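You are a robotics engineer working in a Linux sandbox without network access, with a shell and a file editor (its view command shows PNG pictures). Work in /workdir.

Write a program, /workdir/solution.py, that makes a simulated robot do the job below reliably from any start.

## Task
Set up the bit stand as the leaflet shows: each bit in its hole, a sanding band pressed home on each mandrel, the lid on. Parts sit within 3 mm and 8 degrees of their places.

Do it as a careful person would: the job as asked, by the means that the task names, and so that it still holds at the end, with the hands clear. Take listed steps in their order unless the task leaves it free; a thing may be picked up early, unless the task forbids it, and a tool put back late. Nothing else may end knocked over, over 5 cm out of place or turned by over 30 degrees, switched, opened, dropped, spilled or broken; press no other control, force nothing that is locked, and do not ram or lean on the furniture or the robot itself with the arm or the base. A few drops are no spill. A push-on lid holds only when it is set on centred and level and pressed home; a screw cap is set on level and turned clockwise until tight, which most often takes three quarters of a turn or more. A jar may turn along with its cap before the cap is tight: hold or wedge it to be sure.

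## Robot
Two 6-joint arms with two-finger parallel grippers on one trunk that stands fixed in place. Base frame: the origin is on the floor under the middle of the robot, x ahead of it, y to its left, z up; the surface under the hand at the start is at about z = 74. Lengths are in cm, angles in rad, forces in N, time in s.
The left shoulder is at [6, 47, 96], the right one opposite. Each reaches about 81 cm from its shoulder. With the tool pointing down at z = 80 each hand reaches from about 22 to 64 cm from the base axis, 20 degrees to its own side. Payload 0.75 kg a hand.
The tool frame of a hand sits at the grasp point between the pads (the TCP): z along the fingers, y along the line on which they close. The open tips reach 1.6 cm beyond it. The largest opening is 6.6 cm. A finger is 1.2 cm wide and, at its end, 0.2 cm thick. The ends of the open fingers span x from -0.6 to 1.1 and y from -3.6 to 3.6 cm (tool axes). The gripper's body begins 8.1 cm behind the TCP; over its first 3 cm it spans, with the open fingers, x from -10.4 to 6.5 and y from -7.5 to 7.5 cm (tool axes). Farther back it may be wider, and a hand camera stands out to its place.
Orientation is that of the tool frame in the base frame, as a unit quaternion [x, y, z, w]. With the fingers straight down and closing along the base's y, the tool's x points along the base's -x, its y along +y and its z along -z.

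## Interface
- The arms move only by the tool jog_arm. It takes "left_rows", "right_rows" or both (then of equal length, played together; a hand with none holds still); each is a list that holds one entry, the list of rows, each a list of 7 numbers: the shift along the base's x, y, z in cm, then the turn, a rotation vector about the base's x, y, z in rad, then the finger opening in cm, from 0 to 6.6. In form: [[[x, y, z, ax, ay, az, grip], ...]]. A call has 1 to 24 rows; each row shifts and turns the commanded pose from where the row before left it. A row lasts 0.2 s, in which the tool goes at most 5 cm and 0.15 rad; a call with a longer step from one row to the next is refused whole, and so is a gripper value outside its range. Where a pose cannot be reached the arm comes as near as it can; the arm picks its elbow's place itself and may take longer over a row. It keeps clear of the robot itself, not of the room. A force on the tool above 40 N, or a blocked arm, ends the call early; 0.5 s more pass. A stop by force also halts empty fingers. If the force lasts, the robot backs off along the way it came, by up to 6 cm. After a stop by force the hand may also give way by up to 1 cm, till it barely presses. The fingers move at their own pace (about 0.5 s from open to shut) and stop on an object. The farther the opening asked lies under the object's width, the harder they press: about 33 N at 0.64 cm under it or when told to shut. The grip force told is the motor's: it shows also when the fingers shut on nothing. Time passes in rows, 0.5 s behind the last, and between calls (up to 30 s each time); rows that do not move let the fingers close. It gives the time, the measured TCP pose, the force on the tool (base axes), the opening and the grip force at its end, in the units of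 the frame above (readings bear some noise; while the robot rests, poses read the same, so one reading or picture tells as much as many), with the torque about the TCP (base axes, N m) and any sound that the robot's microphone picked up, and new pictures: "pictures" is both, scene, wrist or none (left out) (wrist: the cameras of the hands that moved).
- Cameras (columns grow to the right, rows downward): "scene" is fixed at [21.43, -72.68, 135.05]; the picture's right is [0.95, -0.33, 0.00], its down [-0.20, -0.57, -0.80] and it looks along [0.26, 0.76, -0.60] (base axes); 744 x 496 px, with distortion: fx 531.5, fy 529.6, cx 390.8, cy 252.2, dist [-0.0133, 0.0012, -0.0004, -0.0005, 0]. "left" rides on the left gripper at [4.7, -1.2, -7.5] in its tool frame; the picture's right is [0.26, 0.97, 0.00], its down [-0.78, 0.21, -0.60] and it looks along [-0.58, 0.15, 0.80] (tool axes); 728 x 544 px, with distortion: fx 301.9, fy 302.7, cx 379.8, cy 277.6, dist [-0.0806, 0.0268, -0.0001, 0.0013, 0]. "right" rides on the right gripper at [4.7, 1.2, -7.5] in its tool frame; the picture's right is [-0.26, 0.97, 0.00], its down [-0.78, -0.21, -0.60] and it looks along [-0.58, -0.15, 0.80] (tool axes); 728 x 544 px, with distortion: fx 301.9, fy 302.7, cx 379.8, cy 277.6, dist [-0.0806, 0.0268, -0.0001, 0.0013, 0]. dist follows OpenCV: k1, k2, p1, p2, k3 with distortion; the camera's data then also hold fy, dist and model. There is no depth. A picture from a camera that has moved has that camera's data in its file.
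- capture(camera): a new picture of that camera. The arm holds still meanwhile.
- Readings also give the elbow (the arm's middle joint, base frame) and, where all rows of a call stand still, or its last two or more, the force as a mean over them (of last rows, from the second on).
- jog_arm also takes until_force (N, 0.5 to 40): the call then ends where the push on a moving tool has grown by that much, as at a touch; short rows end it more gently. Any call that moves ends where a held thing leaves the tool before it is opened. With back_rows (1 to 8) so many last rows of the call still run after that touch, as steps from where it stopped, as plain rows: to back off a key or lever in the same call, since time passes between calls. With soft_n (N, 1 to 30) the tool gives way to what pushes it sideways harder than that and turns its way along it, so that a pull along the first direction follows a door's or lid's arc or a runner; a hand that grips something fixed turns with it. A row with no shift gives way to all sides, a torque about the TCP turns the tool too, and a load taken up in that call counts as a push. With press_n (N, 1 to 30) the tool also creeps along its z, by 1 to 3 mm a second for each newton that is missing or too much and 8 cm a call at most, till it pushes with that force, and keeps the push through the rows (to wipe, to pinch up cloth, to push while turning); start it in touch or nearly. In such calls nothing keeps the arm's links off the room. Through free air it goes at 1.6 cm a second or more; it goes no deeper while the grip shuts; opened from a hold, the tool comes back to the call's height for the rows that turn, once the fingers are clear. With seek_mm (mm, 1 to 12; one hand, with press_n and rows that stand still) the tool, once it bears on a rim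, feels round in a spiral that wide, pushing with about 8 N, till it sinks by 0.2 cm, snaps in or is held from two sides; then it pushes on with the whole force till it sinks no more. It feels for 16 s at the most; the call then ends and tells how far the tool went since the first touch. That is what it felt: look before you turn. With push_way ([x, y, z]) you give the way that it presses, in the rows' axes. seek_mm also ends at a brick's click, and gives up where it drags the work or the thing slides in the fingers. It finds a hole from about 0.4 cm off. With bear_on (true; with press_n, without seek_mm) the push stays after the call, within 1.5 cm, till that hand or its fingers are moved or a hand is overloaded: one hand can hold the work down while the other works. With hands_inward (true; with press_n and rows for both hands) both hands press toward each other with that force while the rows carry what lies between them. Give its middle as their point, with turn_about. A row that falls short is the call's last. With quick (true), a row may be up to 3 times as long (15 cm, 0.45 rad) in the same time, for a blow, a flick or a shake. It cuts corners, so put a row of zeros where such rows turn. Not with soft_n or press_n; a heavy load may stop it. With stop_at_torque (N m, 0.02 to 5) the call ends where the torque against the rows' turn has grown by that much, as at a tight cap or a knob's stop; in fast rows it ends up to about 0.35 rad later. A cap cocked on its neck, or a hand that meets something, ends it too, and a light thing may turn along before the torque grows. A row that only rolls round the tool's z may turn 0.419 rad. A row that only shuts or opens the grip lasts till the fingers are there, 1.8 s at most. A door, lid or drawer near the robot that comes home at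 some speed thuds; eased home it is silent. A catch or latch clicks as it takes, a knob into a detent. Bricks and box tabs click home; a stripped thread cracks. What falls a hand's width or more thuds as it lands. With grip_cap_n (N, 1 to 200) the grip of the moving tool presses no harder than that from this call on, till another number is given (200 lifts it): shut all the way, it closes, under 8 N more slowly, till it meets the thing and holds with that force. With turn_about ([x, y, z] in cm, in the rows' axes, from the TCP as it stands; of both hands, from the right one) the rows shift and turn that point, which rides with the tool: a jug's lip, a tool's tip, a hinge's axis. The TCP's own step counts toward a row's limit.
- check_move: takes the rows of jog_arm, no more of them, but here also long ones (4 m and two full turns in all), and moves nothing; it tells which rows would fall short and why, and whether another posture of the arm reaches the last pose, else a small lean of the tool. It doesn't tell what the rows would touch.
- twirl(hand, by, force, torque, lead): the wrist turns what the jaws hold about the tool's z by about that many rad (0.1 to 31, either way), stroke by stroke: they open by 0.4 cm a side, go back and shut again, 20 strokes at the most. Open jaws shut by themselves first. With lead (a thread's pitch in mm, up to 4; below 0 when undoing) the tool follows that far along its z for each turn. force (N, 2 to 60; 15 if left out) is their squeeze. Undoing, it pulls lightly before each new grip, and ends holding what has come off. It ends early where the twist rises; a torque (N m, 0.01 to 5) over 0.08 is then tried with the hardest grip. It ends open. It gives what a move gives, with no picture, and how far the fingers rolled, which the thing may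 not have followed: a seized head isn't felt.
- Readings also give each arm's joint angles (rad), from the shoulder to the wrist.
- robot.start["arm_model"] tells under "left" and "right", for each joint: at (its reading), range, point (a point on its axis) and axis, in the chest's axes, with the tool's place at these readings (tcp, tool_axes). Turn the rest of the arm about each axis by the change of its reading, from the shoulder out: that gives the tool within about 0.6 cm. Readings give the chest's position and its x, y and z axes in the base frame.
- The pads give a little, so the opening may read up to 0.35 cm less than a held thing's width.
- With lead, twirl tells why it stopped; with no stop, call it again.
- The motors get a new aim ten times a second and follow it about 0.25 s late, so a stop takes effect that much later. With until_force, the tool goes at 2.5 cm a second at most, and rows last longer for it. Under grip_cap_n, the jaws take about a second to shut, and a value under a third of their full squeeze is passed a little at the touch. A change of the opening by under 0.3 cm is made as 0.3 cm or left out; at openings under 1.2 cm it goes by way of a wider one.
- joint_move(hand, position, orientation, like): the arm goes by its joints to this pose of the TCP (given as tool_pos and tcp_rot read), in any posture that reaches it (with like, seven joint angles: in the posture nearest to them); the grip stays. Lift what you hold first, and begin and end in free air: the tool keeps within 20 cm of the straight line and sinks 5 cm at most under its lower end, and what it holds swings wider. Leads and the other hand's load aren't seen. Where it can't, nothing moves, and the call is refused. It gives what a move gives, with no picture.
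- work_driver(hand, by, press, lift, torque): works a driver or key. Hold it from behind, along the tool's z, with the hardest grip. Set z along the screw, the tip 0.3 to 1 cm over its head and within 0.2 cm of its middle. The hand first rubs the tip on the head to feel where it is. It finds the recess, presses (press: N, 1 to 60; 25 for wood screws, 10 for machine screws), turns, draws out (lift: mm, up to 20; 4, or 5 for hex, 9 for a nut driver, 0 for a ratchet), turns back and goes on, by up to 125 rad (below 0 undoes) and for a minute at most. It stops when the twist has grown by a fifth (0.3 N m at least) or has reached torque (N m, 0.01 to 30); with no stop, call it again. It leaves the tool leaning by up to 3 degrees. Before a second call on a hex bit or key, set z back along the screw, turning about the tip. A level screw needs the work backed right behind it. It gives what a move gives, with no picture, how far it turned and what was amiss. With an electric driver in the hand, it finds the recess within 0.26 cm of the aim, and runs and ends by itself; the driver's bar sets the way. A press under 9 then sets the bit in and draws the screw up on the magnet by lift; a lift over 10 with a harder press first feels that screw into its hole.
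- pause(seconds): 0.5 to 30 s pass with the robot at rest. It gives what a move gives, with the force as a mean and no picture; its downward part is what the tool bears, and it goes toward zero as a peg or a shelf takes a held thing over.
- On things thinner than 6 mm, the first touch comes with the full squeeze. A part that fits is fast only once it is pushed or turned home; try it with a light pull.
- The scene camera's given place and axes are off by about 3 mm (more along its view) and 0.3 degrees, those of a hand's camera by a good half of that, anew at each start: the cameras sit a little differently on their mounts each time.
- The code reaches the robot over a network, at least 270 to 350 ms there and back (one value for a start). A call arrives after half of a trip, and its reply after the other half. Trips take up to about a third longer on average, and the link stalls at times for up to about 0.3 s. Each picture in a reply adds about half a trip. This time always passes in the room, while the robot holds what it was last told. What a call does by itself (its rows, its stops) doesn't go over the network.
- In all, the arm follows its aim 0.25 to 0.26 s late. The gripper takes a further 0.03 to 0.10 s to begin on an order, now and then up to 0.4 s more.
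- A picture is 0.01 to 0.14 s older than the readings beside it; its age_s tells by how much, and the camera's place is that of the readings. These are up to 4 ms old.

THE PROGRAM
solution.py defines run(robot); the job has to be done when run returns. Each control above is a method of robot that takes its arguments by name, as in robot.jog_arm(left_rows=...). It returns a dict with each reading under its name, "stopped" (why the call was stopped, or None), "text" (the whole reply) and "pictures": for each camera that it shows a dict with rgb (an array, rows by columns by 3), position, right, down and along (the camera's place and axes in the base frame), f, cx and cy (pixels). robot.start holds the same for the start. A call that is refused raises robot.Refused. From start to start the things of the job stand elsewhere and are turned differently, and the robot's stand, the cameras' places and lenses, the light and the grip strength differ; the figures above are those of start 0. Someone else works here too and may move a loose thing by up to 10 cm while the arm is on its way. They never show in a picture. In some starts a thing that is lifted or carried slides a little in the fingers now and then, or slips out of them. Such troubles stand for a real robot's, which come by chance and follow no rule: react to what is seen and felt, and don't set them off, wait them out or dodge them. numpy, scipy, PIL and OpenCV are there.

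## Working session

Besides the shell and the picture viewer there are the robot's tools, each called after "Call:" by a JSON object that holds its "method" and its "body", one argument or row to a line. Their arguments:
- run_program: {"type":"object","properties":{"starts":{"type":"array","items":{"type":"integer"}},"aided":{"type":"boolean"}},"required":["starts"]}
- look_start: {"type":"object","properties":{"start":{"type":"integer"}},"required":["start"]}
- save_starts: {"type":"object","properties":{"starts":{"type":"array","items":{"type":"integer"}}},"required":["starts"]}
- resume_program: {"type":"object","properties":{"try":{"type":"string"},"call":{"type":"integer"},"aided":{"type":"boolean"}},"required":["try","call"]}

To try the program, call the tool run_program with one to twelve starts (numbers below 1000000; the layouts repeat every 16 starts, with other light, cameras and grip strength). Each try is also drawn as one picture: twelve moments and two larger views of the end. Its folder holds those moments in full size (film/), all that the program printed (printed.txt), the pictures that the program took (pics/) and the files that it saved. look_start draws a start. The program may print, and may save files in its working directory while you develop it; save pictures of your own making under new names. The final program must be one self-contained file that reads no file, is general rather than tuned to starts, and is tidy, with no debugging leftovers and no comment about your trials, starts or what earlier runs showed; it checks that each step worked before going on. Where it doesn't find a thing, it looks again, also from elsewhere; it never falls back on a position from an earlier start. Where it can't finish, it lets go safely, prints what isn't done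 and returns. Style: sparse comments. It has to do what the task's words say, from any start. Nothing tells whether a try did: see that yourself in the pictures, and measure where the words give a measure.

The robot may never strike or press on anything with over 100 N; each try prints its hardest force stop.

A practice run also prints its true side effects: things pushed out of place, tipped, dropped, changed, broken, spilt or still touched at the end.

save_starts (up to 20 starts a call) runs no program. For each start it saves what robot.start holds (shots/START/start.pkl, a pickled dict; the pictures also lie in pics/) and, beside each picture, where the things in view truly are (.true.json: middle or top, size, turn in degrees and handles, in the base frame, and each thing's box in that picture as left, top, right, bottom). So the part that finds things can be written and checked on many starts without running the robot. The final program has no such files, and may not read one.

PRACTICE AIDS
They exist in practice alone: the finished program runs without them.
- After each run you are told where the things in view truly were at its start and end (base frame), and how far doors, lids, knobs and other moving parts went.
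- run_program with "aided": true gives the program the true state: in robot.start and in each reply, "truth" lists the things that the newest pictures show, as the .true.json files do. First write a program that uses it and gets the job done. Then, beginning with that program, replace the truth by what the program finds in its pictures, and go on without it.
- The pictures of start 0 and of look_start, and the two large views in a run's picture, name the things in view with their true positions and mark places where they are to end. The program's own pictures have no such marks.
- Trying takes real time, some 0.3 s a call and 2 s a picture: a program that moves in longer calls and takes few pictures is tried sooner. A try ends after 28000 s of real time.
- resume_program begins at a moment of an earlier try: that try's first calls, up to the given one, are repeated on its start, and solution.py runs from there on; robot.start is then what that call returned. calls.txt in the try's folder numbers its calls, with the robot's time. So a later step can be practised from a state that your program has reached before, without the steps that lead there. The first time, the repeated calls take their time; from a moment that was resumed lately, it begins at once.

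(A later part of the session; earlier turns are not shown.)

Call:
{"method": "run_program", "body": {
  "starts": [48,49,50,51,52,53,54,55,56,57,58,59],
  "aided": true
}}

```text
start 48: the program ran to its end; ended at 3110 s after 2168 calls; force stops 0; side effects: none; picture: runs/055_start48/film.png
truly, at the start (base frame, cm): bit stand base middle [51.6, 4.8, 75.3], turned 120.0 degrees; ceramic flame bit middle [51.1, 24.9, 77.1], turned -92.0 degrees; carbide barrel bit middle [47.3, 32.2, 77.0], turned -92.0 degrees; silicone polisher bit middle [46.9, 21.5, 77.2], turned -92.0 degrees; nylon brush bit middle [51.1, 28.5, 77.1], turned -92.0 degrees; band mandrel middle [47.2, 28.6, 77.0], turned -92.0 degrees; band mandrel middle [47.1, 25.0, 77.0], turned -92.0 degrees; band mandrel middle [50.9, 21.3, 77.0], turned -92.0 degrees; bit stand lid middle [49.9, -31.1, 77.7], turned -84.0 degrees; brown sanding band middle [47.4, -9.2, 74.4], turned -19.0 degrees; yellow sanding band middle [56.0, -18.5, 74.4], turned 22.0 degrees; pink sanding band middle [39.5, -38.1, 75.2], turned 148.0 degrees; blue sanding band middle [63.1, -10.9, 74.4], turned -5.0 degrees; bit board middle [49.1, 26.8, 75.2], turned -92.0 degrees; band board middle [46.9, -31.4, 74.6], turned -84.0 degrees; bit stand leaflet middle [76.1, -3.7, 87.3], turned -89.0 degrees
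truly, at the end (base frame, cm): bit stand base middle [51.6, 4.8, 75.3], turned 120.0 degrees; ceramic flame bit middle [55.6, 1.2, 77.1], turned -79.0 degrees; silicone polisher bit middle [52.3, 7.1, 77.2], turned -66.0 degrees; nylon brush bit middle [50.4, 10.1, 77.1], turned -111.0 degrees; band mandrel middle [50.9, 2.4, 77.0], turned -89.0 degrees; band mandrel middle [52.7, -0.5, 77.0], turned -129.0 degrees; band mandrel middle [47.5, 8.3, 77.0], turned -117.0 degrees; band mandrel middle [49.2, 5.4, 77.0], turned -112.0 degrees; bit stand lid middle [51.6, 4.8, 78.8], turned -60.0 degrees; brown sanding band middle [52.7, -0.6, 78.3], turned 86.0 degrees; yellow sanding band middle [50.9, 2.4, 78.3], turned 128.0 degrees; pink sanding band middle [49.2, 5.4, 78.3], turned 59.0 degrees; blue sanding band middle [47.5, 8.2, 78.3], turned 134.0 degrees; band board middle [46.9, -31.4, 74.6], turned -84.0 degrees; bit board middle [49.5, 26.6, 75.2], turned -93.0 degrees

start 49: the program ran to its end; ended at 3123 s after 2261 calls; force stops 0; side effects: none; picture: runs/055_start49/film.png
truly, at the start (base frame, cm): bit stand base middle [45.7, 3.4, 75.3], turned 119.0 degrees; ceramic flame bit middle [52.6, 30.5, 77.1], turned -84.0 degrees; carbide barrel bit middle [47.8, 37.2, 77.0], turned -84.0 degrees; silicone polisher bit middle [49.0, 26.5, 77.2], turned -84.0 degrees; nylon brush bit middle [52.2, 34.1, 77.1], turned -84.0 degrees; band mandrel middle [48.2, 33.6, 77.0], turned -84.0 degrees; band mandrel middle [48.6, 30.0, 77.0], turned -84.0 degrees; band mandrel middle [51.8, 37.6, 77.0], turned -84.0 degrees; band mandrel middle [53.0, 26.9, 77.0], turned -84.0 degrees; bit stand lid middle [53.6, -24.8, 77.7],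 turned 74.0 degrees; brown sanding band middle [57.4, -7.4, 74.4], turned 48.0 degrees; yellow sanding band middle [45.9, -9.4, 74.4], turned 26.0 degrees; pink sanding band middle [33.9, -7.6, 74.4], turned -2.0 degrees; blue sanding band middle [30.9, -34.3, 74.4], turned -70.0 degrees; band board middle [51.0, -21.8, 74.6], turned -90.0 degrees; bit board middle [50.4, 32.0, 75.2], turned -84.0 degrees
truly, at the end (base frame, cm): bit stand base middle [45.7, 3.4, 75.3], turned 119.0 degrees; ceramic flame bit middle [49.6, -0.2, 77.1], turned -78.0 degrees; carbide barrel bit middle [48.1, 2.7, 77.0], turned -72.0 degrees; silicone polisher bit middle [46.4, 5.8, 77.2], turned -101.0 degrees; nylon brush bit middle [44.8, 8.7, 77.1], turned -115.0 degrees; band mandrel middle [45.0, 1.1, 77.0], turned -121.0 degrees; band mandrel middle [46.7, -1.9, 77.0], turned -64.0 degrees; band mandrel middle [41.8, 7.0, 77.0], turned -128.0 degrees; band mandrel middle [43.4, 4.0, 77.0], turned -86.0 degrees; bit stand lid middle [45.8, 3.5, 78.8], turned 119.0 degrees; brown sanding band middle [46.8, -2.0, 78.3], turned 106.0 degrees; yellow sanding band middle [45.0, 1.1, 78.3], turned 130.0 degrees; pink sanding band middle [43.4, 4.0, 78.3], turned 123.0 degrees; blue sanding band middle [41.8, 6.9, 78.3], turned 127.0 degrees; bit board middle [50.3, 32.0, 75.2], turned -82.0 degrees; band board middle [51.0, -21.8, 74.6], turned -90.0 degrees

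start 50: the program ran to its end; ended at 4310 s after 3041 calls; force stops 2, the hardest at 40 N; side effects: none; picture: runs/055_start50/film.png
truly, at the start (base frame, cm): bit stand base middle [53.4, 8.6, 75.3], turned -123.0 degrees; ceramic flame bit middle [56.7, 31.0, 77.1], turned -91.0 degrees; carbide barrel bit middle [52.8, 38.2, 77.0], turned -91.0 degrees; silicone polisher bit middle [52.6, 27.5, 77.2], turned -91.0 degrees; nylon brush bit middle [56.7, 34.6, 77.1], turned -91.0 degrees; band mandrel middle [52.8, 34.6, 77.0], turned -91.0 degrees; band mandrel middle [52.7, 31.0, 77.0], turned -91.0 degrees; band mandrel middle [56.8, 38.2, 77.0], turned -91.0 degrees; band mandrel middle [56.6, 27.4, 77.0], turned -91.0 degrees; bit stand lid middle [60.1, -15.4, 77.7], turned 64.0 degrees; brown sanding band middle [39.1, -13.8, 74.4], turned -52.0 degrees; yellow sanding band middle [48.3, -38.5, 74.4], turned -68.0 degrees; pink sanding band middle [48.7, -18.6, 75.2], turned 170.0 degrees; blue sanding band middle [36.2, -7.1, 74.4], turned 115.0 degrees; bit board middle [54.7, 32.8, 75.2], turned -91.0 degrees; band board middle [56.0, -21.8, 74.6], turned -90.0 degrees
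truly, at the end (base frame, cm): bit stand base middle [53.4, 8.6, 75.3], turned -123.0 degrees; ceramic flame bit middle [54.7, 13.8, 77.1], turned -121.0 degrees; carbide barrel bit middle [52.8, 11.0, 77.0], turned -118.0 degrees; silicone polisher bit middle [51.0, 8.1, 77.2], turned -114.0 degrees; nylon brush bit middle [49.1, 5.4, 77.1], turned -123.0 degrees; band mandrel middle [55.7, 9.1, 77.0], turned -108.0 degrees; band mandrel middle [57.5, 12.0, 77.0], turned -70.0 degrees; band mandrel middle [51.9, 3.5, 77.0], turned -124.0 degrees; band mandrel middle [53.8, 6.3, 77.0], turned -115.0 degrees; bit stand lid middle [53.4, 8.7, 78.8], turned 57.0 degrees; brown sanding band middle [57.5, 12.0, 78.3], turned -150.0 degrees; yellow sanding band middle [55.6, 9.1, 78.3], turned 101.0 degrees; pink sanding band middle [53.8, 6.4, 78.3], turned 92.0 degrees; blue sanding band middle [51.9, 3.5, 78.3], turned 5.0 degrees; bit board middle [54.8, 32.8, 75.2], turned -91.0 degrees; band board middle [56.0, -21.8, 74.6], turned -90.0 degrees

start 51: the program ran to its end; ended at 3069 s after 2129 calls; force stops 1, the hardest at 40 N; side effects: none; picture: runs/055_start51/film.png
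truly, at the start (base frame, cm): bit stand base middle [50.9, 5.3, 75.3], turned -91.0 degrees; ceramic flame bit middle [52.2, 24.4, 77.1], turned -106.0 degrees; carbide barrel bit middle [50.4, 32.4, 77.0], turned -106.0 degrees; silicone polisher bit middle [47.4, 22.0, 77.2], turned -106.0 degrees; nylon brush bit middle [53.2, 27.9, 77.1], turned -106.0 degrees; band mandrel middle [49.4, 28.9, 77.0], turned -106.0 degrees; band mandrel middle [48.4, 25.4, 77.0], turned -106.0 degrees; band mandrel middle [54.2, 31.3, 77.0], turned -106.0 degrees; band mandrel middle [51.3, 20.9, 77.0], turned -106.0 degrees; bit stand lid middle [53.9, -20.9, 77.7], turned 61.0 degrees; brown sanding band middle [55.2, -40.5, 74.4], turned 70.0 degrees; yellow sanding band middle [41.3, 0.1, 74.4], turned -133.0 degrees; pink sanding band middle [44.5, -7.6, 74.4], turned -68.0 degrees; blue sanding band middle [50.3, -36.0, 74.4], turned 80.0 degrees; band board middle [50.1, -25.3, 74.6], turned -95.0 degrees; bit board middle [50.8, 26.6, 75.2], turned -106.0 degrees
truly, at the end (base frame, cm): bit stand base middle [50.8, 5.2, 75.3], turned -92.0 degrees; ceramic flame bit middle [49.3, 10.3, 77.1], turned -121.0 degrees; carbide barrel bit middle [49.1, 6.9, 77.0], turned -92.0 degrees; silicone polisher bit middle [49.1, 3.5, 77.2], turned -117.0 degrees; nylon brush bit middle [48.9, 0.1, 77.1], turned -122.0 degrees; band mandrel middle [52.5, 6.8, 77.0], turned -137.0 degrees; band mandrel middle [52.7, 10.2, 77.0], turned -118.0 degrees; band mandrel middle [52.4, 3.4, 77.0], turned -109.0 degrees; bit stand lid middle [50.9, 5.3, 78.8], turned 88.0 degrees; brown sanding band middle [52.7, 10.1, 78.3], turned 112.0 degrees; yellow sanding band middle [52.5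, 6.7, 78.3], turned 167.0 degrees; pink sanding band middle [52.4, 3.3, 78.3], turned 108.0 degrees; band board middle [50.1, -25.3, 74.6], turned -95.0 degrees; bit board middle [50.9, 26.7, 75.2], turned -106.0 degrees

start 52: the program ran to its end; ended at 3234 s after 2210 calls; force stops 0; side effects: none; picture: runs/055_start52/film.png
truly, at the start (base frame, cm): bit stand base middle [51.6, 6.6, 75.3], turned -157.0 degrees; ceramic flame bit middle [53.8, 29.4, 77.1], turned -104.0 degrees; carbide barrel bit middle [51.6, 37.3, 77.0], turned -104.0 degrees; silicone polisher bit middle [49.0, 26.9, 77.2], turned -104.0 degrees; nylon brush bit middle [54.6, 32.9, 77.1], turned -104.0 degrees; band mandrel middle [50.8, 33.8, 77.0], turned -104.0 degrees; band mandrel middle [49.9, 30.3, 77.0], turned -104.0 degrees; band mandrel middle [55.5, 36.3, 77.0], turned -104.0 degrees; band mandrel middle [52.9, 25.9, 77.0], turned -104.0 degrees; bit stand lid middle [52.2, -27.1, 77.7], turned -91.0 degrees; brown sanding band middle [51.0, -6.4, 74.4], turned 117.0 degrees; yellow sanding band middle [47.1, -12.9, 74.4], turned -86.0 degrees; pink sanding band middle [32.2, -5.5, 74.4], turned -166.0 degrees; blue sanding band middle [36.6, -5.9, 74.4], turned -120.0 degrees; bit board middle [52.3, 31.6, 75.2], turned -104.0 degrees; band board middle [49.2, -27.1, 74.6], turned -91.0 degrees
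truly, at the end (base frame, cm): bit stand base middle [51.5, 6.6, 75.3], turned -157.0 degrees; ceramic flame bit middle [55.5, 10.2, 77.1], turned -114.0 degrees; carbide barrel bit middle [52.5, 8.8, 77.0], turned -88.0 degrees; silicone polisher bit middle [49.3, 7.5, 77.1], turned -117.0 degrees; nylon brush bit middle [46.2, 6.1, 77.1], turned -121.0 degrees; band mandrel middle [53.7, 5.8, 77.0], turned -85.0 degrees; band mandrel middle [56.8, 7.1, 77.0], turned -93.0 degrees; band mandrel middle [47.5, 3.0, 77.0], turned -119.0 degrees; band mandrel middle [50.6, 4.4, 77.0], turned -117.0 degrees; bit stand lid middle [51.6, 6.6, 78.8], turned 24.0 degrees; brown sanding band middle [56.8, 7.1, 78.3], turned 6.0 degrees; yellow sanding band middle [53.7, 5.8, 78.3], turned 129.0 degrees; pink sanding band middle [50.6, 4.3, 78.3], turned 26.0 degrees; blue sanding band middle [47.4, 2.9, 78.3], turned 169.0 degrees; band board middle [49.2, -27.1, 74.6], turned -91.0 degrees; bit board middle [52.4, 31.5, 75.2], turned -102.0 degrees

start 53: the program ran to its end; ended at 3584 s after 2569 calls; force stops 0; side effects: none; picture: runs/055_start53/film.png
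truly, at the start (base frame, cm): bit stand base middle [48.2, 2.4, 75.3], turned -34.0 degrees; ceramic flame bit middle [52.9, 24.8, 77.1], turned -81.0 degrees; carbide barrel bit middle [47.7, 31.3, 77.0], turned -81.0 degrees; silicone polisher bit middle [49.5, 20.7, 77.2], turned -81.0 degrees; nylon brush bit middle [52.2, 28.4, 77.1], turned -81.0 degrees; band mandrel middle [48.3, 27.7, 77.0], turned -81.0 degrees; band mandrel middle [48.9, 24.2, 77.0], turned -81.0 degrees; band mandrel middle [51.7, 31.9, 77.0], turned -81.0 degrees; band mandrel middle [53.5, 21.3, 77.0], turned -81.0 degrees; bit stand lid middle [52.7, -32.0, 77.7], turned -97.0 degrees; brown sanding band middle [35.3, -10.2, 74.4], turned 22.0 degrees; yellow sanding band middle [52.7, -19.7, 75.2], turned 103.0 degrees; pink sanding band middle [42.8, -21.1, 75.2], turned -142.0 degrees; blue sanding band middle [48.8, -11.1, 74.4], turned 46.0 degrees; band board middle [48.8, -27.6, 74.6], turned -85.0 degrees; bit board middle [50.6, 26.3, 75.2], turned -81.0 degrees
truly, at the end (base frame, cm): bit stand base middle [48.1, 2.4, 75.3], turned -34.0 degrees; ceramic flame bit middle [43.0, 3.8, 77.1], turned -100.0 degrees; carbide barrel bit middle [45.8, 2.0, 77.0], turned -104.0 degrees; silicone polisher bit middle [48.6, 0.0, 77.2], turned -69.0 degrees; nylon brush bit middle [51.4, -1.9, 77.1], turned -72.0 degrees; band mandrel middle [47.7, 4.7, 77.0], turned -115.0 degrees; band mandrel middle [44.9, 6.6, 77.0], turned -103.0 degrees; band mandrel middle [53.3, 0.9, 77.0], turned -81.0 degrees; band mandrel middle [50.5, 2.8, 77.0], turned -99.0 degrees; bit stand lid middle [48.1, 2.4, 78.8], turned -34.0 degrees; brown sanding band middle [44.8, 6.6, 78.3], turned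 89.0 degrees; yellow sanding band middle [47.7, 4.7, 78.3], turned 31.0 degrees; pink sanding band middle [50.4, 2.9, 78.3], turned -173.0 degrees; blue sanding band middle [53.3, 0.9, 78.3], turned 16.0 degrees; band board middle [48.8, -27.6, 74.6], turned -85.0 degrees; bit board middle [50.8, 26.1, 75.2], turned -81.0 degrees

start 54: the program ran to its end; ended at 3105 s after 2222 calls; force stops 0; side effects: none; picture: runs/055_start54/film.png
truly, at the start (base frame, cm): bit stand base middle [48.1, 2.4, 75.3], turned 8.0 degrees; ceramic flame bit middle [51.7, 25.7, 77.1], turned -81.0 degrees; carbide barrel bit middle [46.6, 32.2, 77.0], turned -81.0 degrees; silicone polisher bit middle [48.2, 21.5, 77.2], turned -81.0 degrees; nylon brush bit middle [51.0, 29.3, 77.1], turned -81.0 degrees; band mandrel middle [47.1, 28.6, 77.0], turned -81.0 degrees; band mandrel middle [47.7, 25.0, 77.0], turned -81.0 degrees; band mandrel middle [50.5, 32.8, 77.0], turned -81.0 degrees; band mandrel middle [52.2, 22.1, 77.0], turned -81.0 degrees; bit stand lid middle [53.3, -26.4, 77.7], turned -88.0 degrees; brown sanding band middle [43.1, -39.6, 74.4], turned 111.0 degrees; yellow sanding band middle [46.9, -17.7, 75.2], turned -7.0 degrees; pink sanding band middle [43.2, -16.0, 74.6], turned -2.0 degrees; blue sanding band middle [51.4, -11.8, 74.4], turned 26.0 degrees; bit board middle [49.4, 27.1, 75.2], turned -81.0 degrees; band board middle [50.3, -26.5, 74.6], turned -88.0 degrees
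truly, at the end (base frame, cm): bit stand base middle [48.1, 2.4, 75.3], turned 8.0 degrees; ceramic flame bit middle [43.3, 0.0, 77.1], turned -104.0 degrees; carbide barrel bit middle [46.6, 0.5, 77.0], turned -110.0 degrees; silicone polisher bit middle [50.0, 1.0, 77.1], turned -63.0 degrees; nylon brush bit middle [53.4, 1.4, 77.1], turned -70.0 degrees; band mandrel middle [46.1, 3.9, 77.0], turned -105.0 degrees; band mandrel middle [42.7, 3.4, 77.0], turned -81.0 degrees; band mandrel middle [52.8, 4.8, 77.0], turned -140.0 degrees; band mandrel middle [49.5, 4.3, 77.0], turned -89.0 degrees; bit stand lid middle [48.0, 2.4, 78.8], turned 8.0 degrees; brown sanding band middle [42.7, 3.4, 78.3], turned 71.0 degrees; yellow sanding band middle [46.1, 4.0, 78.3], turned -5.0 degrees; pink sanding band middle [49.5, 4.2, 78.3], turned -31.0 degrees; blue sanding band middle [52.8, 4.8, 78.3], turned 87.0 degrees; bit board middle [49.9, 27.0, 75.2], turned -83.0 degrees; band board middle [50.3, -26.5, 74.6], turned -88.0 degrees

start 55: the program ran to its end; ended at 2958 s after 2071 calls; force stops 0; side effects: none; picture: runs/055_start55/film.png
truly, at the start (base frame, cm): bit stand base middle [46.6, 13.7, 75.3], turned 139.0 degrees; ceramic flame bit middle [51.3, 33.9, 77.1], turned -97.0 degrees; carbide barrel bit middle [48.2, 41.5, 77.0], turned -97.0 degrees; silicone polisher bit middle [46.9, 30.8, 77.2], turned -97.0 degrees; nylon brush bit middle [51.7, 37.5, 77.1], turned -97.0 degrees; band mandrel middle [47.7, 37.9, 77.0], turned -97.0 degrees; band mandrel middle [47.3, 34.4, 77.0], turned -97.0 degrees; band mandrel middle [52.1, 41.1, 77.0], turned -97.0 degrees; band mandrel middle [50.9, 30.3, 77.0], turned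 -97.0 degrees; bit stand lid middle [53.4, -22.2, 77.7], turned -62.0 degrees; brown sanding band middle [58.0, 7.1, 74.4], turned -76.0 degrees; yellow sanding band middle [50.2, -1.1, 74.4], turned -91.0 degrees; pink sanding band middle [50.4, 1.8, 74.4], turned 8.0 degrees; blue sanding band middle [54.5, 0.7, 74.4], turned -159.0 degrees; bit board middle [49.5, 35.9, 75.2], turned -97.0 degrees; band board middle [48.7, -17.1, 74.6], turned -92.0 degrees
truly, at the end (base frame, cm): bit stand base middle [46.6, 13.7, 75.3], turned 139.0 degrees; carbide barrel bit middle [49.0, 13.9, 77.0], turned -126.0 degrees; silicone polisher bit middle [46.4, 16.0, 77.2], turned -113.0 degrees; nylon brush bit middle [43.9, 18.3, 77.1], turned -97.0 degrees; band mandrel middle [46.8, 11.3, 77.0], turned -124.0 degrees; band mandrel middle [49.4, 9.1, 77.0], turned -124.0 degrees; band mandrel middle [41.6, 15.7, 77.0], turned -126.0 degrees; band mandrel middle [44.2, 13.5, 77.0], turned -121.0 degrees; bit stand lid middle [46.6, 13.8, 78.8], turned -41.0 degrees; brown sanding band middle [49.5, 9.1, 78.3], turned 171.0 degrees; yellow sanding band middle [46.8, 11.3, 78.3], turned -174.0 degrees; pink sanding band middle [44.1, 13.5, 78.3], turned 138.0 degrees; blue sanding band middle [41.5, 15.7, 78.3], turned 40.0 degrees; bit board middle [49.6, 35.9, 75.2], turned -96.0 degrees; band board middle [48.7, -17.1, 74.6], turned -92.0 degrees

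start 56: the program ran to its end; ended at 4450 s after 3148 calls; force stops 0; side effects: none; picture: runs/055_start56/film.png
truly, at the start (base frame, cm): bit stand base middle [51.9, 15.9, 75.3], turned 145.0 degrees; ceramic flame bit middle [55.1, 34.8, 77.1], turned -96.0 degrees; carbide barrel bit middle [51.8, 42.4, 77.0], turned -96.0 degrees; silicone polisher bit middle [50.7, 31.7, 77.2], turned -96.0 degrees; nylon brush bit middle [55.4, 38.4, 77.1], turned -96.0 degrees; band mandrel middle [51.4, 38.8, 77.0], turned -96.0 degrees; band mandrel middle [51.1, 35.2, 77.0], turned -96.0 degrees; band mandrel middle [55.8, 41.9, 77.0], turned -96.0 degrees; band mandrel middle [54.7, 31.2, 77.0], turned -96.0 degrees; bit stand lid middle [54.1, -13.8, 77.7], turned 71.0 degrees; brown sanding band middle [55.3, 4.1, 74.4], turned 74.0 degrees; yellow sanding band middle [43.3, -1.4, 74.4], turned 123.0 degrees; pink sanding band middle [46.0, -19.2, 75.2], turned -109.0 degrees; blue sanding band middle [49.8, 0.1, 74.4], turned -86.0 degrees; band board middle [51.0, -16.8, 74.6], turned -90.0 degrees; bit board middle [53.2, 36.8, 75.2], turned -96.0 degrees
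truly, at the end (base frame, cm): bit stand base middle [51.9, 15.9, 75.3], turned 145.0 degrees; ceramic flame bit middle [57.1, 14.4, 77.1], turned -136.0 degrees; carbide barrel bit middle [54.3, 16.3, 77.0], turned -112.0 degrees; silicone polisher bit middle [51.5, 18.2, 77.2], turned -101.0 degrees; nylon brush bit middle [48.8, 20.2, 77.1], turned -118.0 degrees; band mandrel middle [52.3, 13.6, 77.0], turned -125.0 degrees; band mandrel middle [55.1, 11.6, 77.0], turned -83.0 degrees; band mandrel middle [49.5, 15.5, 77.0], turned -100.0 degrees; bit stand lid middle [51.9, 15.9, 78.8], turned 145.0 degrees; brown sanding band middle [55.0, 11.7, 78.3], turned 60.0 degrees; yellow sanding band middle [52.3, 13.6, 78.3], turned 64.0 degrees; pink sanding band middle [49.4, 15.5, 78.3], turned -98.0 degrees; blue sanding band middle [46.7, 17.4, 78.3], turned 26.0 degrees; bit board middle [53.9, 36.7, 75.2], turned -98.0 degrees; band board middle [51.0, -16.8, 74.6], turned -90.0 degrees

start 57: the program ran to its end; ended at 4338 s after 3000 calls; force stops 0; side effects: none; picture: runs/055_start57/film.png
truly, at the start (base frame, cm): bit stand base middle [51.7, 1.0, 75.3], turned -164.0 degrees; ceramic flame bit middle [52.8, 24.9, 77.1], turned -92.0 degrees; carbide barrel bit middle [49.0, 32.2, 77.0], turned -92.0 degrees; silicone polisher bit middle [48.6, 21.5, 77.2], turned -92.0 degrees; nylon brush bit middle [52.8, 28.5, 77.1], turned -92.0 degrees; band mandrel middle [48.9, 28.6, 77.0], turned -92.0 degrees; band mandrel middle [48.8, 25.0, 77.0], turned -92.0 degrees; band mandrel middle [53.0, 32.1, 77.0], turned -92.0 degrees; band mandrel middle [52.7, 21.3, 77.0], turned -92.0 degrees; bit stand lid middle [53.6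, -27.5, 77.7], turned -89.0 degrees; brown sanding band middle [60.0, -14.3, 74.4], turned 28.0 degrees; yellow sanding band middle [40.6, 16.8, 74.4], turned 99.0 degrees; pink sanding band middle [63.4, -33.1, 74.4], turned 139.0 degrees; blue sanding band middle [55.2, -8.6, 74.4], turned 145.0 degrees; band board middle [50.6, -27.5, 74.6], turned -89.0 degrees; bit board middle [50.8, 26.8, 75.2], turned -92.0 degrees
truly, at the end (base frame, cm): bit stand base middle [51.6, 1.1, 75.3], turned -164.0 degrees; ceramic flame bit middle [56.1, 4.1, 77.1], turned -80.0 degrees; carbide barrel bit middle [52.9, 3.1, 77.0], turned -98.0 degrees; silicone polisher bit middle [49.5, 2.2, 77.1], turned -117.0 degrees; nylon brush bit middle [46.2, 1.3, 77.1], turned -114.0 degrees; band mandrel middle [53.7, -0.2, 77.0], turned -95.0 degrees; band mandrel middle [56.9, 0.8, 77.0], turned -72.0 degrees; band mandrel middle [47.2, -2.0, 77.0], turned -104.0 degrees; band mandrel middle [50.4, -1.0, 77.0], turned -98.0 degrees; bit stand lid middle [51.6, 1.0, 78.8], turned 16.0 degrees; brown sanding band middle [56.9, 0.8, 78.3], turned 35.0 degrees; yellow sanding band middle [53.7, -0.2, 78.3], turned 88.0 degrees; pink sanding band middle [50.4, -1.0, 78.3], turned -70.0 degrees; blue sanding band middle [47.2, -2.1, 78.3], turned 4.0 degrees; bit board middle [51.1, 26.6, 75.2], turned -94.0 degrees; band board middle [50.6, -27.5, 74.6], turned -89.0 degrees

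start 58: the program ran to its end; ended at 2863 s after 1992 calls; force stops 0; side effects: none; picture: runs/055_start58/film.png
truly, at the start (base frame, cm): bit stand base middle [51.6, 4.3, 75.3], turned 58.0 degrees; ceramic flame bit middle [52.3, 25.6, 77.1], turned -89.0 degrees; carbide barrel bit middle [48.1, 32.7, 77.0], turned -89.0 degrees; silicone polisher bit middle [48.3, 22.0, 77.2], turned -89.0 degrees; nylon brush bit middle [52.2, 29.3, 77.1], turned -89.0 degrees; band mandrel middle [48.2, 29.1, 77.0], turned -89.0 degrees; band mandrel middle [48.3, 25.5, 77.0], turned -89.0 degrees; band mandrel middle [52.1, 32.8, 77.0], turned -89.0 degrees; band mandrel middle [52.4, 22.0, 77.0], turned -89.0 degrees; bit stand lid middle [47.1, -33.0, 77.6], turned 179.0 degrees; brown sanding band middle [42.1, -11.3, 74.4], turned 123.0 degrees; yellow sanding band middle [37.8, -18.7, 74.4], turned -124.0 degrees; pink sanding band middle [57.2, -7.3, 74.4], turned -80.0 degrees; blue sanding band middle [41.0, -2.6, 74.4], turned -77.0 degrees; bit board middle [50.3, 27.4, 75.2], turned -89.0 degrees; band board middle [52.2, -26.8, 74.6], turned -94.0 degrees
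truly, at the end (base frame, cm): bit stand base middle [51.6, 4.3, 75.3], turned 58.0 degrees; ceramic flame bit middle [50.4, -1.0, 77.1], turned -69.0 degrees; carbide barrel bit middle [52.1, 1.9, 77.0], turned -83.0 degrees; silicone polisher bit middle [53.9, 4.8, 77.2], turned -71.0 degrees; nylon brush bit middle [55.9, 7.6, 77.1], turned -79.0 degrees; band mandrel middle [49.2, 3.8, 77.0], turned -80.0 degrees; band mandrel middle [47.4, 0.9, 77.0], turned -54.0 degrees; band mandrel middle [52.9, 9.6, 77.0], turned -106.0 degrees; band mandrel middle [51.1, 6.6, 77.0], turned -102.0 degrees; bit stand lid middle [51.7, 4.3, 78.8], turned -122.0 degrees; brown sanding band middle [47.4, 1.0, 78.3], turned 126.0 degrees; yellow sanding band middle [49.2, 3.7, 78.3], turned 124.0 degrees; pink sanding band middle [51.0, 6.6, 78.3], turned 153.0 degrees; blue sanding band middle [52.9, 9.6, 78.3], turned 171.0 degrees; bit board middle [50.6, 27.1, 75.2], turned -86.0 degrees; band board middle [52.2, -26.8, 74.6], turned -94.0 degrees

start 59: the program ran to its end; ended at 3309 s after 2349 calls; force stops 0; side effects: none; picture: runs/055_start59/film.png
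truly, at the start (base frame, cm): bit stand base middle [46.8, 11.3, 75.3], turned -92.0 degrees; ceramic flame bit middle [53.0, 29.8, 77.1], turned -81.0 degrees; carbide barrel bit middle [47.9, 36.3, 77.0], turned -81.0 degrees; silicone polisher bit middle [49.6, 25.6, 77.2], turned -81.0 degrees; nylon brush bit middle [52.4, 33.4, 77.1], turned -81.0 degrees; band mandrel middle [48.5, 32.7, 77.0], turned -81.0 degrees; band mandrel middle [49.1, 29.2, 77.0], turned -81.0 degrees; band mandrel middle [51.9, 36.9, 77.0], turned -81.0 degrees; band mandrel middle [53.6, 26.2, 77.0], turned -81.0 degrees; bit stand lid middle [53.2, -27.9, 77.7], turned 77.0 degrees; brown sanding band middle [50.3, -6.4, 74.4], turned -155.0 degrees; yellow sanding band middle [55.5, 13.3, 74.4], turned 96.0 degrees; pink sanding band middle [46.9, -6.3, 74.4], turned -55.0 degrees; blue sanding band middle [45.5, -12.9, 74.4], turned -23.0 degrees; bit board middle [50.8, 31.2, 75.2], turned -81.0 degrees; band board middle [48.7, -26.3, 74.6], turned -89.0 degrees
truly, at the end (base frame, cm): bit stand base middle [46.8, 11.3, 75.3], turned -92.0 degrees; ceramic flame bit middle [45.4, 16.4, 77.1], turned -99.0 degrees; carbide barrel bit middle [45.1, 13.1, 77.0], turned -109.0 degrees; silicone polisher bit middle [45.0, 9.7, 77.2], turned -93.0 degrees; nylon brush bit middle [45.0, 6.2, 77.1], turned -115.0 degrees; band mandrel middle [48.5, 13.0, 77.0], turned -108.0 degrees; band mandrel middle [48.7, 16.3, 77.0], turned -85.0 degrees; band mandrel middle [48.3, 6.1, 77.0], turned -113.0 degrees; band mandrel middle [48.4, 9.6, 77.0], turned -96.0 degrees; bit stand lid middle [46.8, 11.3, 78.8], turned 87.0 degrees; brown sanding band middle [48.7, 16.3, 78.3],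 turned 64.0 degrees; yellow sanding band middle [48.5, 13.0, 78.3], turned 77.0 degrees; pink sanding band middle [48.4, 9.7, 78.3], turned -161.0 degrees; blue sanding band middle [48.3, 6.0, 78.3], turned 139.0 degrees; band board middle [48.7, -26.3, 74.6], turned -89.0 degrees; bit board middle [51.1, 31.2, 75.2], turned -80.0 degrees
```

```bash
cd /workdir; for r in runs/055*; do echo "## $r $(grep -c 'pressed True' $r/out.txt) snaps"; grep -E "Trying|Stopping|Not done|set up|STOP|Traceback|Error|thud|ROCK" $r/out.txt | cut -c1-110; grep "=====" $r/out.txt | tail -1; done
```

```text
## runs/055_start48 4 snaps
Trying again: no mandrel is to be seen under the yellow band.
The bit stand is set up.
===== lid call 2027 t 2908 real 1408 cpu 51 rss 209
## runs/055_start49 4 snaps
Trying again: the base is not where it was.
Trying again: the base is not where it was.
Trying again: the blue band is not where it was.
Trying again: no hand can get at the blue band.
The bit stand is set up.
===== lid call 2157 t 2979 real 1430 cpu 56 rss 213
## runs/055_start50 4 snaps
   STOP stopped in row 1 (left hand): the force on the tool passed its limit at 40 N (the readings are from af
Trying again: the fingers got no good hold of the brown band.
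Trying again: the base is not where it was.
Trying again: the mandrel came up with the yellow band.
   STOP stopped in row 1 (left hand): the force on the tool passed its limit at 40 N (the readings are from af
Trying again: the fingers got no good hold of the blue band.
The bit stand is set up.
===== lid call 2895 t 4115 real 1895 cpu 120 rss 231
## runs/055_start51 4 snaps
   STOP stopped in row 1 (left hand): the force on the tool passed its limit at 40 N (the readings are from af
Trying again: the fingers got no good hold of the brown band.
Trying again: the blue band is not where it was.
The bit stand is set up.
===== lid call 1994 t 2889 real 1441 cpu 61 rss 216
## runs/055_start52 4 snaps
Trying again: the mandrel came up with the brown band.
The bit stand is set up.
===== lid call 2075 t 3045 real 1450 cpu 66 rss 213
## runs/055_start53 4 snaps
Trying again: the yellow band is not where it was.
   STOP stopped in row 20 (left hand): the held thing left the tool; the commanded pose is now the measured on
Trying again: the left arm was stopped on its way: stopped in row 20 (left hand): the held thing left the tool
The bit stand is set up.
===== lid call 2433 t 3402 real 1626 cpu 71 rss 222
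## runs/055_start54 4 snaps
Trying again: the yellow band does not go onto its mandrel.
The bit stand is set up.
===== lid call 2084 t 2913 real 1397 cpu 54 rss 212
## runs/055_start55 4 snaps
Trying again: the brown band is not where it was.
Trying again: the brush does not go into its hole.
The bit stand is set up.
===== lid call 1955 t 2789 real 1309 cpu 56 rss 208
## runs/055_start56 4 snaps
Trying again: the yellow band is not where it was.
Trying again: the mandrel came up with the pink band.
   STOP stopped in row 10 (left hand): the held thing left the tool; the commanded pose is now the measured on
Trying again: the left arm was stopped on its way: stopped in row 10 (left hand): the held thing left the tool
Trying again: the lid is not where it was.
Trying again: the lid is not where it was.
   STOP stopped in row 3 (left hand): the held thing left the tool; the commanded pose is now the measured one
Trying again: the left arm was stopped on its way: stopped in row 3 (left hand): the held thing left the tool;
The bit stand is set up.
===== lid call 3027 t 4290 real 1964 cpu 106 rss 234
## runs/055_start57 4 snaps
Trying again: the mandrel came up with the brown band.
The bit stand is set up.
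===== lid call 2863 t 4142 real 1873 cpu 72 rss 230
## runs/055_start58 4 snaps
Trying again: the mandrel came up with the brown band.
Trying again: the fingers do not get round the brown band.
Trying again: the mandrel came up with the brown band.
The bit stand is set up.
===== lid call 1859 t 2684 real 1244 cpu 54 rss 205
## runs/055_start59 4 snaps
Trying again: the pink band is not where it was.
The bit stand is set up.
===== lid call 2207 t 3104 real 1454 cpu 62 rss 213
```

```bash
cd /workdir && grep -n -B7 -A5 "Trying" runs/055_start49/out.txt | cut -c1-185; echo; echo 56; sed -n '/===== lid/,$p' runs/055_start56/out.txt | cut -c1-170 | head -60
```

```text
15-   offset mandrel [ 0.14 -0.71 -0.2 ] 0.89 #11
16-   centre [-0.64 -0.06  0.74] [-0.64 -0.06  0.74] 0
17-   grip 0 {'grip_cap_n': 12} 0.49 14.1
18-   grip 0 {'grip_cap_n': 12} 0.49 14.0
19-   grip 0 {'grip_cap_n': 200} 0.46 33.1
20-   lift 0.8 [-0.17  0.22  6.78]
21- NOT registered right base #12
22:Trying again: the base is not where it was.
23-   lift 4.0 [-2.18 -0.58 39.22]
24-===== mandrel call 135 t 381 real 148 cpu 11 rss 175
25- NOT registered right base #13
26:Trying again: the base is not where it was.
27-   lift 4.0 [-2.05 -0.53 38.2 ]
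28-===== mandrel call 154 t 425 real 172 cpu 13 rss 175
29-   refine mandrel 0.79 axis [0.02 0.   1.  ] t [ 1.98 -0.03  4.34] ('R', array([-0.49,  0.01, -0.87]), 'w', 0.46, 'true', [([46.8, -2.0, 80.6], 0)]) #14
30-   sink True [-0.7   0.78 -1.39] push 0.3 calls 6
31-   refine mandrel 0.88 axis [0. 0. 1.] t [ 2.02 -0.01  4.44] ('R', array([-0.48, -0.  , -0.88]), 'w', 0.46, 'true', [([46.7, -1.9, 79.6], 0)]) #15
--
287-   trace blue band 0.10 0.02 axis [0. 0. 1.] mid [ 30.35 -34.19  74.63] None [([30.9, -34.3, 74.4], 90, -70.0)] #119
288-   trace blue band 0.99 -0.07 axis [0.94 0.35 0.  ] mid [ 30.4  -34.35  74.41] None [([30.9, -34.3, 74.4], 90, -70.0)] #120
289-   trace blue band 0.99 -0.07 axis [0.94 0.35 0.  ] mid [ 30.4  -34.35  74.41] None [([30.9, -34.3, 74.4], 90, -70.0)] #121
290-   align blue band 0.99 [ 0.13 -0.43 -0.52] #122
291-   trace blue band 1.00 -0.01 axis [0.94 0.35 0.  ] mid [ 30.4  -34.35  74.41] None [([30.9, -34.3, 74.4], 90, -70.0)] #123
292-   sink True [ 0.46 -0.48 -1.05] push -0.1 calls 12
293-   trace blue band 0.01 0.01 axis [0.94 0.34 0.  ] mid [ 30.11 -34.34  74.41] None [] #124
294:Trying again: the blue band is not where it was.
295-   lift 4.0 [ 1.16  0.81 40.31]
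296-===== blue call 1142 t 1743 real 771 cpu 37 rss 205
297-   trace blue band 0.98 0.29 axis [0. 0. 1.] mid [ 25.04 -27.67  74.63] None [([25.5, -27.4, 74.6], 0, 84.0)] #125
298-   trace blue band 0.66 0.13 axis [-0.07  1.    0.  ] mid [ 25.02 -27.4   74.41] None [([25.5, -27.4, 74.6], 0, 84.0)] #126
299-   trace blue band 1.00 0.09 axis [0. 0. 1.] mid [ 25.01 -27.64  74.63] None [([25.5, -27.4, 74.6], 0, 84.0)] #127
300-   trace blue band 0.54 -0.09 axis [0.05 1.   0.  ] mid [ 25.03 -27.37  74.41] None [([25.5, -27.4, 74.6], 0, 84.0)] #128
301:Trying again: no hand can get at the blue band.
302-   lift 4.0 [ 0.71  0.36 40.77]
303-===== blue call 1158 t 1780 real 788 cpu 40 rss 205
304-   trace blue band 1.00 0.01 axis [0. 0. 1.] mid [ 25.14 -27.59  74.63] None [([25.5, -27.4, 74.6], 0, 84.0)] #129
305-   trace blue band 0.52 0.06 axis [0.57 0.82 0.  ] mid [ 25.29 -27.38  74.41] None [([25.5, -27.4, 74.6], 0, 84.0)] #130
306-   chose blue band right staged tilt 0.76 open 2.0 at [ 25.14 -27.59  74.  ] call 1160

56
===== lid call 2782 t 3917 real 1831 cpu 98 rss 228
   chose lid right staged tilt 0.52 open 3.2 at [ 54.45 -13.68  74.73] call 2784
   sink True [-0.85 -1.15 -1.75] push 0.3 calls 14
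   sink True [-1.75 -1.28 -1.48] push -1.1 calls 3
   centre [ 2.61 -0.07  0.25] [ 2.61 -0.07  0.25] 0
   lift 2.1 [ 2.21  2.5  22.23]
   sink True [-0.49 -0.72 -2.16] push 0.9 calls 10
   centre [ 1.83 -0.31  1.41] [ 1.83 -0.31  1.41] 0
   grip 0 {'grip_cap_n': 12} 1.72 9.9
   grip 0 {'grip_cap_n': 12} 1.72 9.6
   grip 0 {'grip_cap_n': 200} 1.68 33.1
   lift 2.2 [-0.03  0.73 21.68]
   sink False [2.02 3.1  9.22] push 5.3 calls 11
   grip 2.75 {} 2.77 0.0
   lift 3.0 [-1.09 -0.93 29.64]
   chose lid left direct tilt 0.52 open 3.2 at [41.16  4.24 74.12] call 2861
   sink True [ 0.09  0.75 -0.23] push 1.0 calls 13
   sink True [-2.38  0.98 -0.23] push 0.8 calls 3
   centre [ 1.45 -2.07 -0.52] [ 2.27  0.05 -0.4 ] 1
   lift 2.1 [ 0.77 -0.94 22.45]
   sink True [-1.45  0.71 -0.32] push 0.3 calls 8
   centre [ 1.05 -1.24 -0.28] [ 1.67 -0.25 -0.18] 2
   grip 0 {'grip_cap_n': 12} 1.72 10.0
   grip 0 {'grip_cap_n': 12} 1.72 9.8
   grip 0 {'grip_cap_n': 200} 1.68 33.1
   lift 2.2 [ 0.98 -0.44 22.73]
   STOP stopped in row 10 (left hand): the held thing left the tool; the commanded pose is now the measured one
Trying again: the left arm was stopped on its way: stopped in row 10 (left hand): the held thing left the tool; the commanded pose is now the measured one.
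===== lid call 2915 t 4097 real 1892 cpu 100 rss 228
   chose lid left direct tilt 0.44 open 3.2 at [43.55  6.33 73.88] call 2923
Trying again: the lid is not where it was.
===== lid call 2929 t 4133 real 1907 cpu 102 rss 228
   chose lid left direct tilt 0.44 open 3.2 at [43.36  6.39 74.03] call 2941
Trying again: the lid is not where it was.
===== lid call 2947 t 4189 real 1930 cpu 104 rss 228
   chose lid left direct tilt 0.20 open 3.2 at [43.    6.44 74.96] call 2949
   sink True [-0.83  0.52  0.4 ] push 1.0 calls 14
   sink True [-1.92  1.75 -2.61] push -0.7 calls 3
   centre [ 2.89 -1.01  2.04] [1.89 0.08 1.43] 2
   lift 2.1 [ 3.33 -1.11 21.46]
   sink True [-1.31  0.99 -2.54] push -0.3 calls 10
   centre [ 2.06 -0.81  2.06] [ 2.42 -0.55  3.1 ] 4
   lift 2.1 [ 3.95 -1.89 19.61]
   sink True [ 0.32 -0.56 -0.6 ] push 0.2 calls 9
   centre [-0.44  0.02  0.76] [-0.44  0.02  0.76] 0
   grip 0 {'grip_cap_n': 12} 1.85 10.0
   grip 0 {'grip_cap_n': 12} 1.85 9.8
   grip 0 {'grip_cap_n': 200} 1.78 32.4
   lift 2.2 [ 0.7 -0.9 21.8]
   STOP stopped in row 3 (left hand): the held thing left the tool; the commanded pose is now the measured one
Trying again: the left arm was stopped on its way: stopped in row 3 (left hand): the held thing left the tool; the commanded pose is now the measured one.
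===== lid call 3027 t 4290 real 1964 cpu 106 rss 234
   chose lid left direct tilt 0.44 open 3.2 at [40.19  6.01 73.8 ] call 3029
   sink True [ 0.26  0.45 -0.76] push -0.9 calls 12
   sink True [-0.61  0.23 -0.91] push -0.7 calls 6
   centre [ 0.41 -0.66  0.81] [ 0.41 -0.66  0.81] 0
   grip 0 {'grip_cap_n': 12} 1.75 9.9
   grip 0 {'grip_cap_n': 12} 1.75 9.7
   grip 0 {'grip_cap_n': 200} 1.68 33.4
   lift 2.2 [-0.87 -0.37 19.86]
```

```bash
cd /workdir && ls && cmp core.py cores/core055.py && wc -l core.py && ls runs | tail -30
```

```text
__pycache__
build.py
core.py
core_new.py
cores
cs.py
data.py
dbg.py
dev.py
dump.py
dv.py
e1.py
e2.py
e3.py
e4.py
e5.py
e6.py
e7.py
e8.py
e9.py
ed.py
exp1.py
exp10.py
exp11.py
exp12.py
exp13.py
exp14.py
exp15.py
exp16.py
exp17.py
exp18.py
exp19.py
exp2.py
exp20.py
exp21.py
exp22.py
exp23.py
exp24.py
exp3.py
exp4.py
exp5.py
exp6.py
exp7.py
exp8.py
exp9.py
geo.py
kin.py
mont.py
old
p1.py
p2.py
pick.py
pics
plot.py
pnp.pkl
replay.py
rr.py
runs
shots
show.py
sm.sh
solution.py
src
start0
sv.py
t1.py
t10.py
t11.py
t12.py
t13.py
t14.py
t15.py
t16.py
t2.py
t20.py
t21.py
t22.py
t23.py
t24.py
t25.py
t26.py
t27.py
t28.py
t29.py
t3.py
t30.py
t31.py
t32.py
t33.py
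t34.py
t35.py
t36.py
t37.py
t38.py
t39.py
t4.py
t40.py
t41.py
t42.py
t43.py
t44.py
t45.py
t46.py
t47.py
t48.py
t49.py
t5.py
t50.py
t51.py
t52.py
t53.py
t54.py
t55.py
t56.py
t57.py
t58.py
t59.py
t6.py
t60.py
t61.py
t62.py
t63.py
t64.py
t65.py
t66.py
t67.py
t68.py
t69.py
t7.py
t70.py
t71.py
t72.py
t73.py
t74.py
t75.py
t76.py
t77.py
t8.py
t9.py
u1.py
u10.py
u11.py
u12.py
u13.py
u14.py
u15.py
u16.py
u17.py
u18.py
u19.py
u2.py
u20.py
u21.py
u3.py
u4.py
u5.py
u6.py
u7.py
u8.py
u9.py
v
vis.py
wrapper.py
zoom.py
2195 core.py
052_start29
052_start30
052_start31
053_start25
053_start26
053_start28
053_start30
054_start16
054_start25
054_start26
054_start30
054_start34
054_start37
054_start38
054_start39
054_start40
054_start47
055_start48
055_start49
055_start50
055_start51
055_start52
055_start53
055_start54
055_start55
055_start56
055_start57
055_start58
055_start59
zz_replay
```

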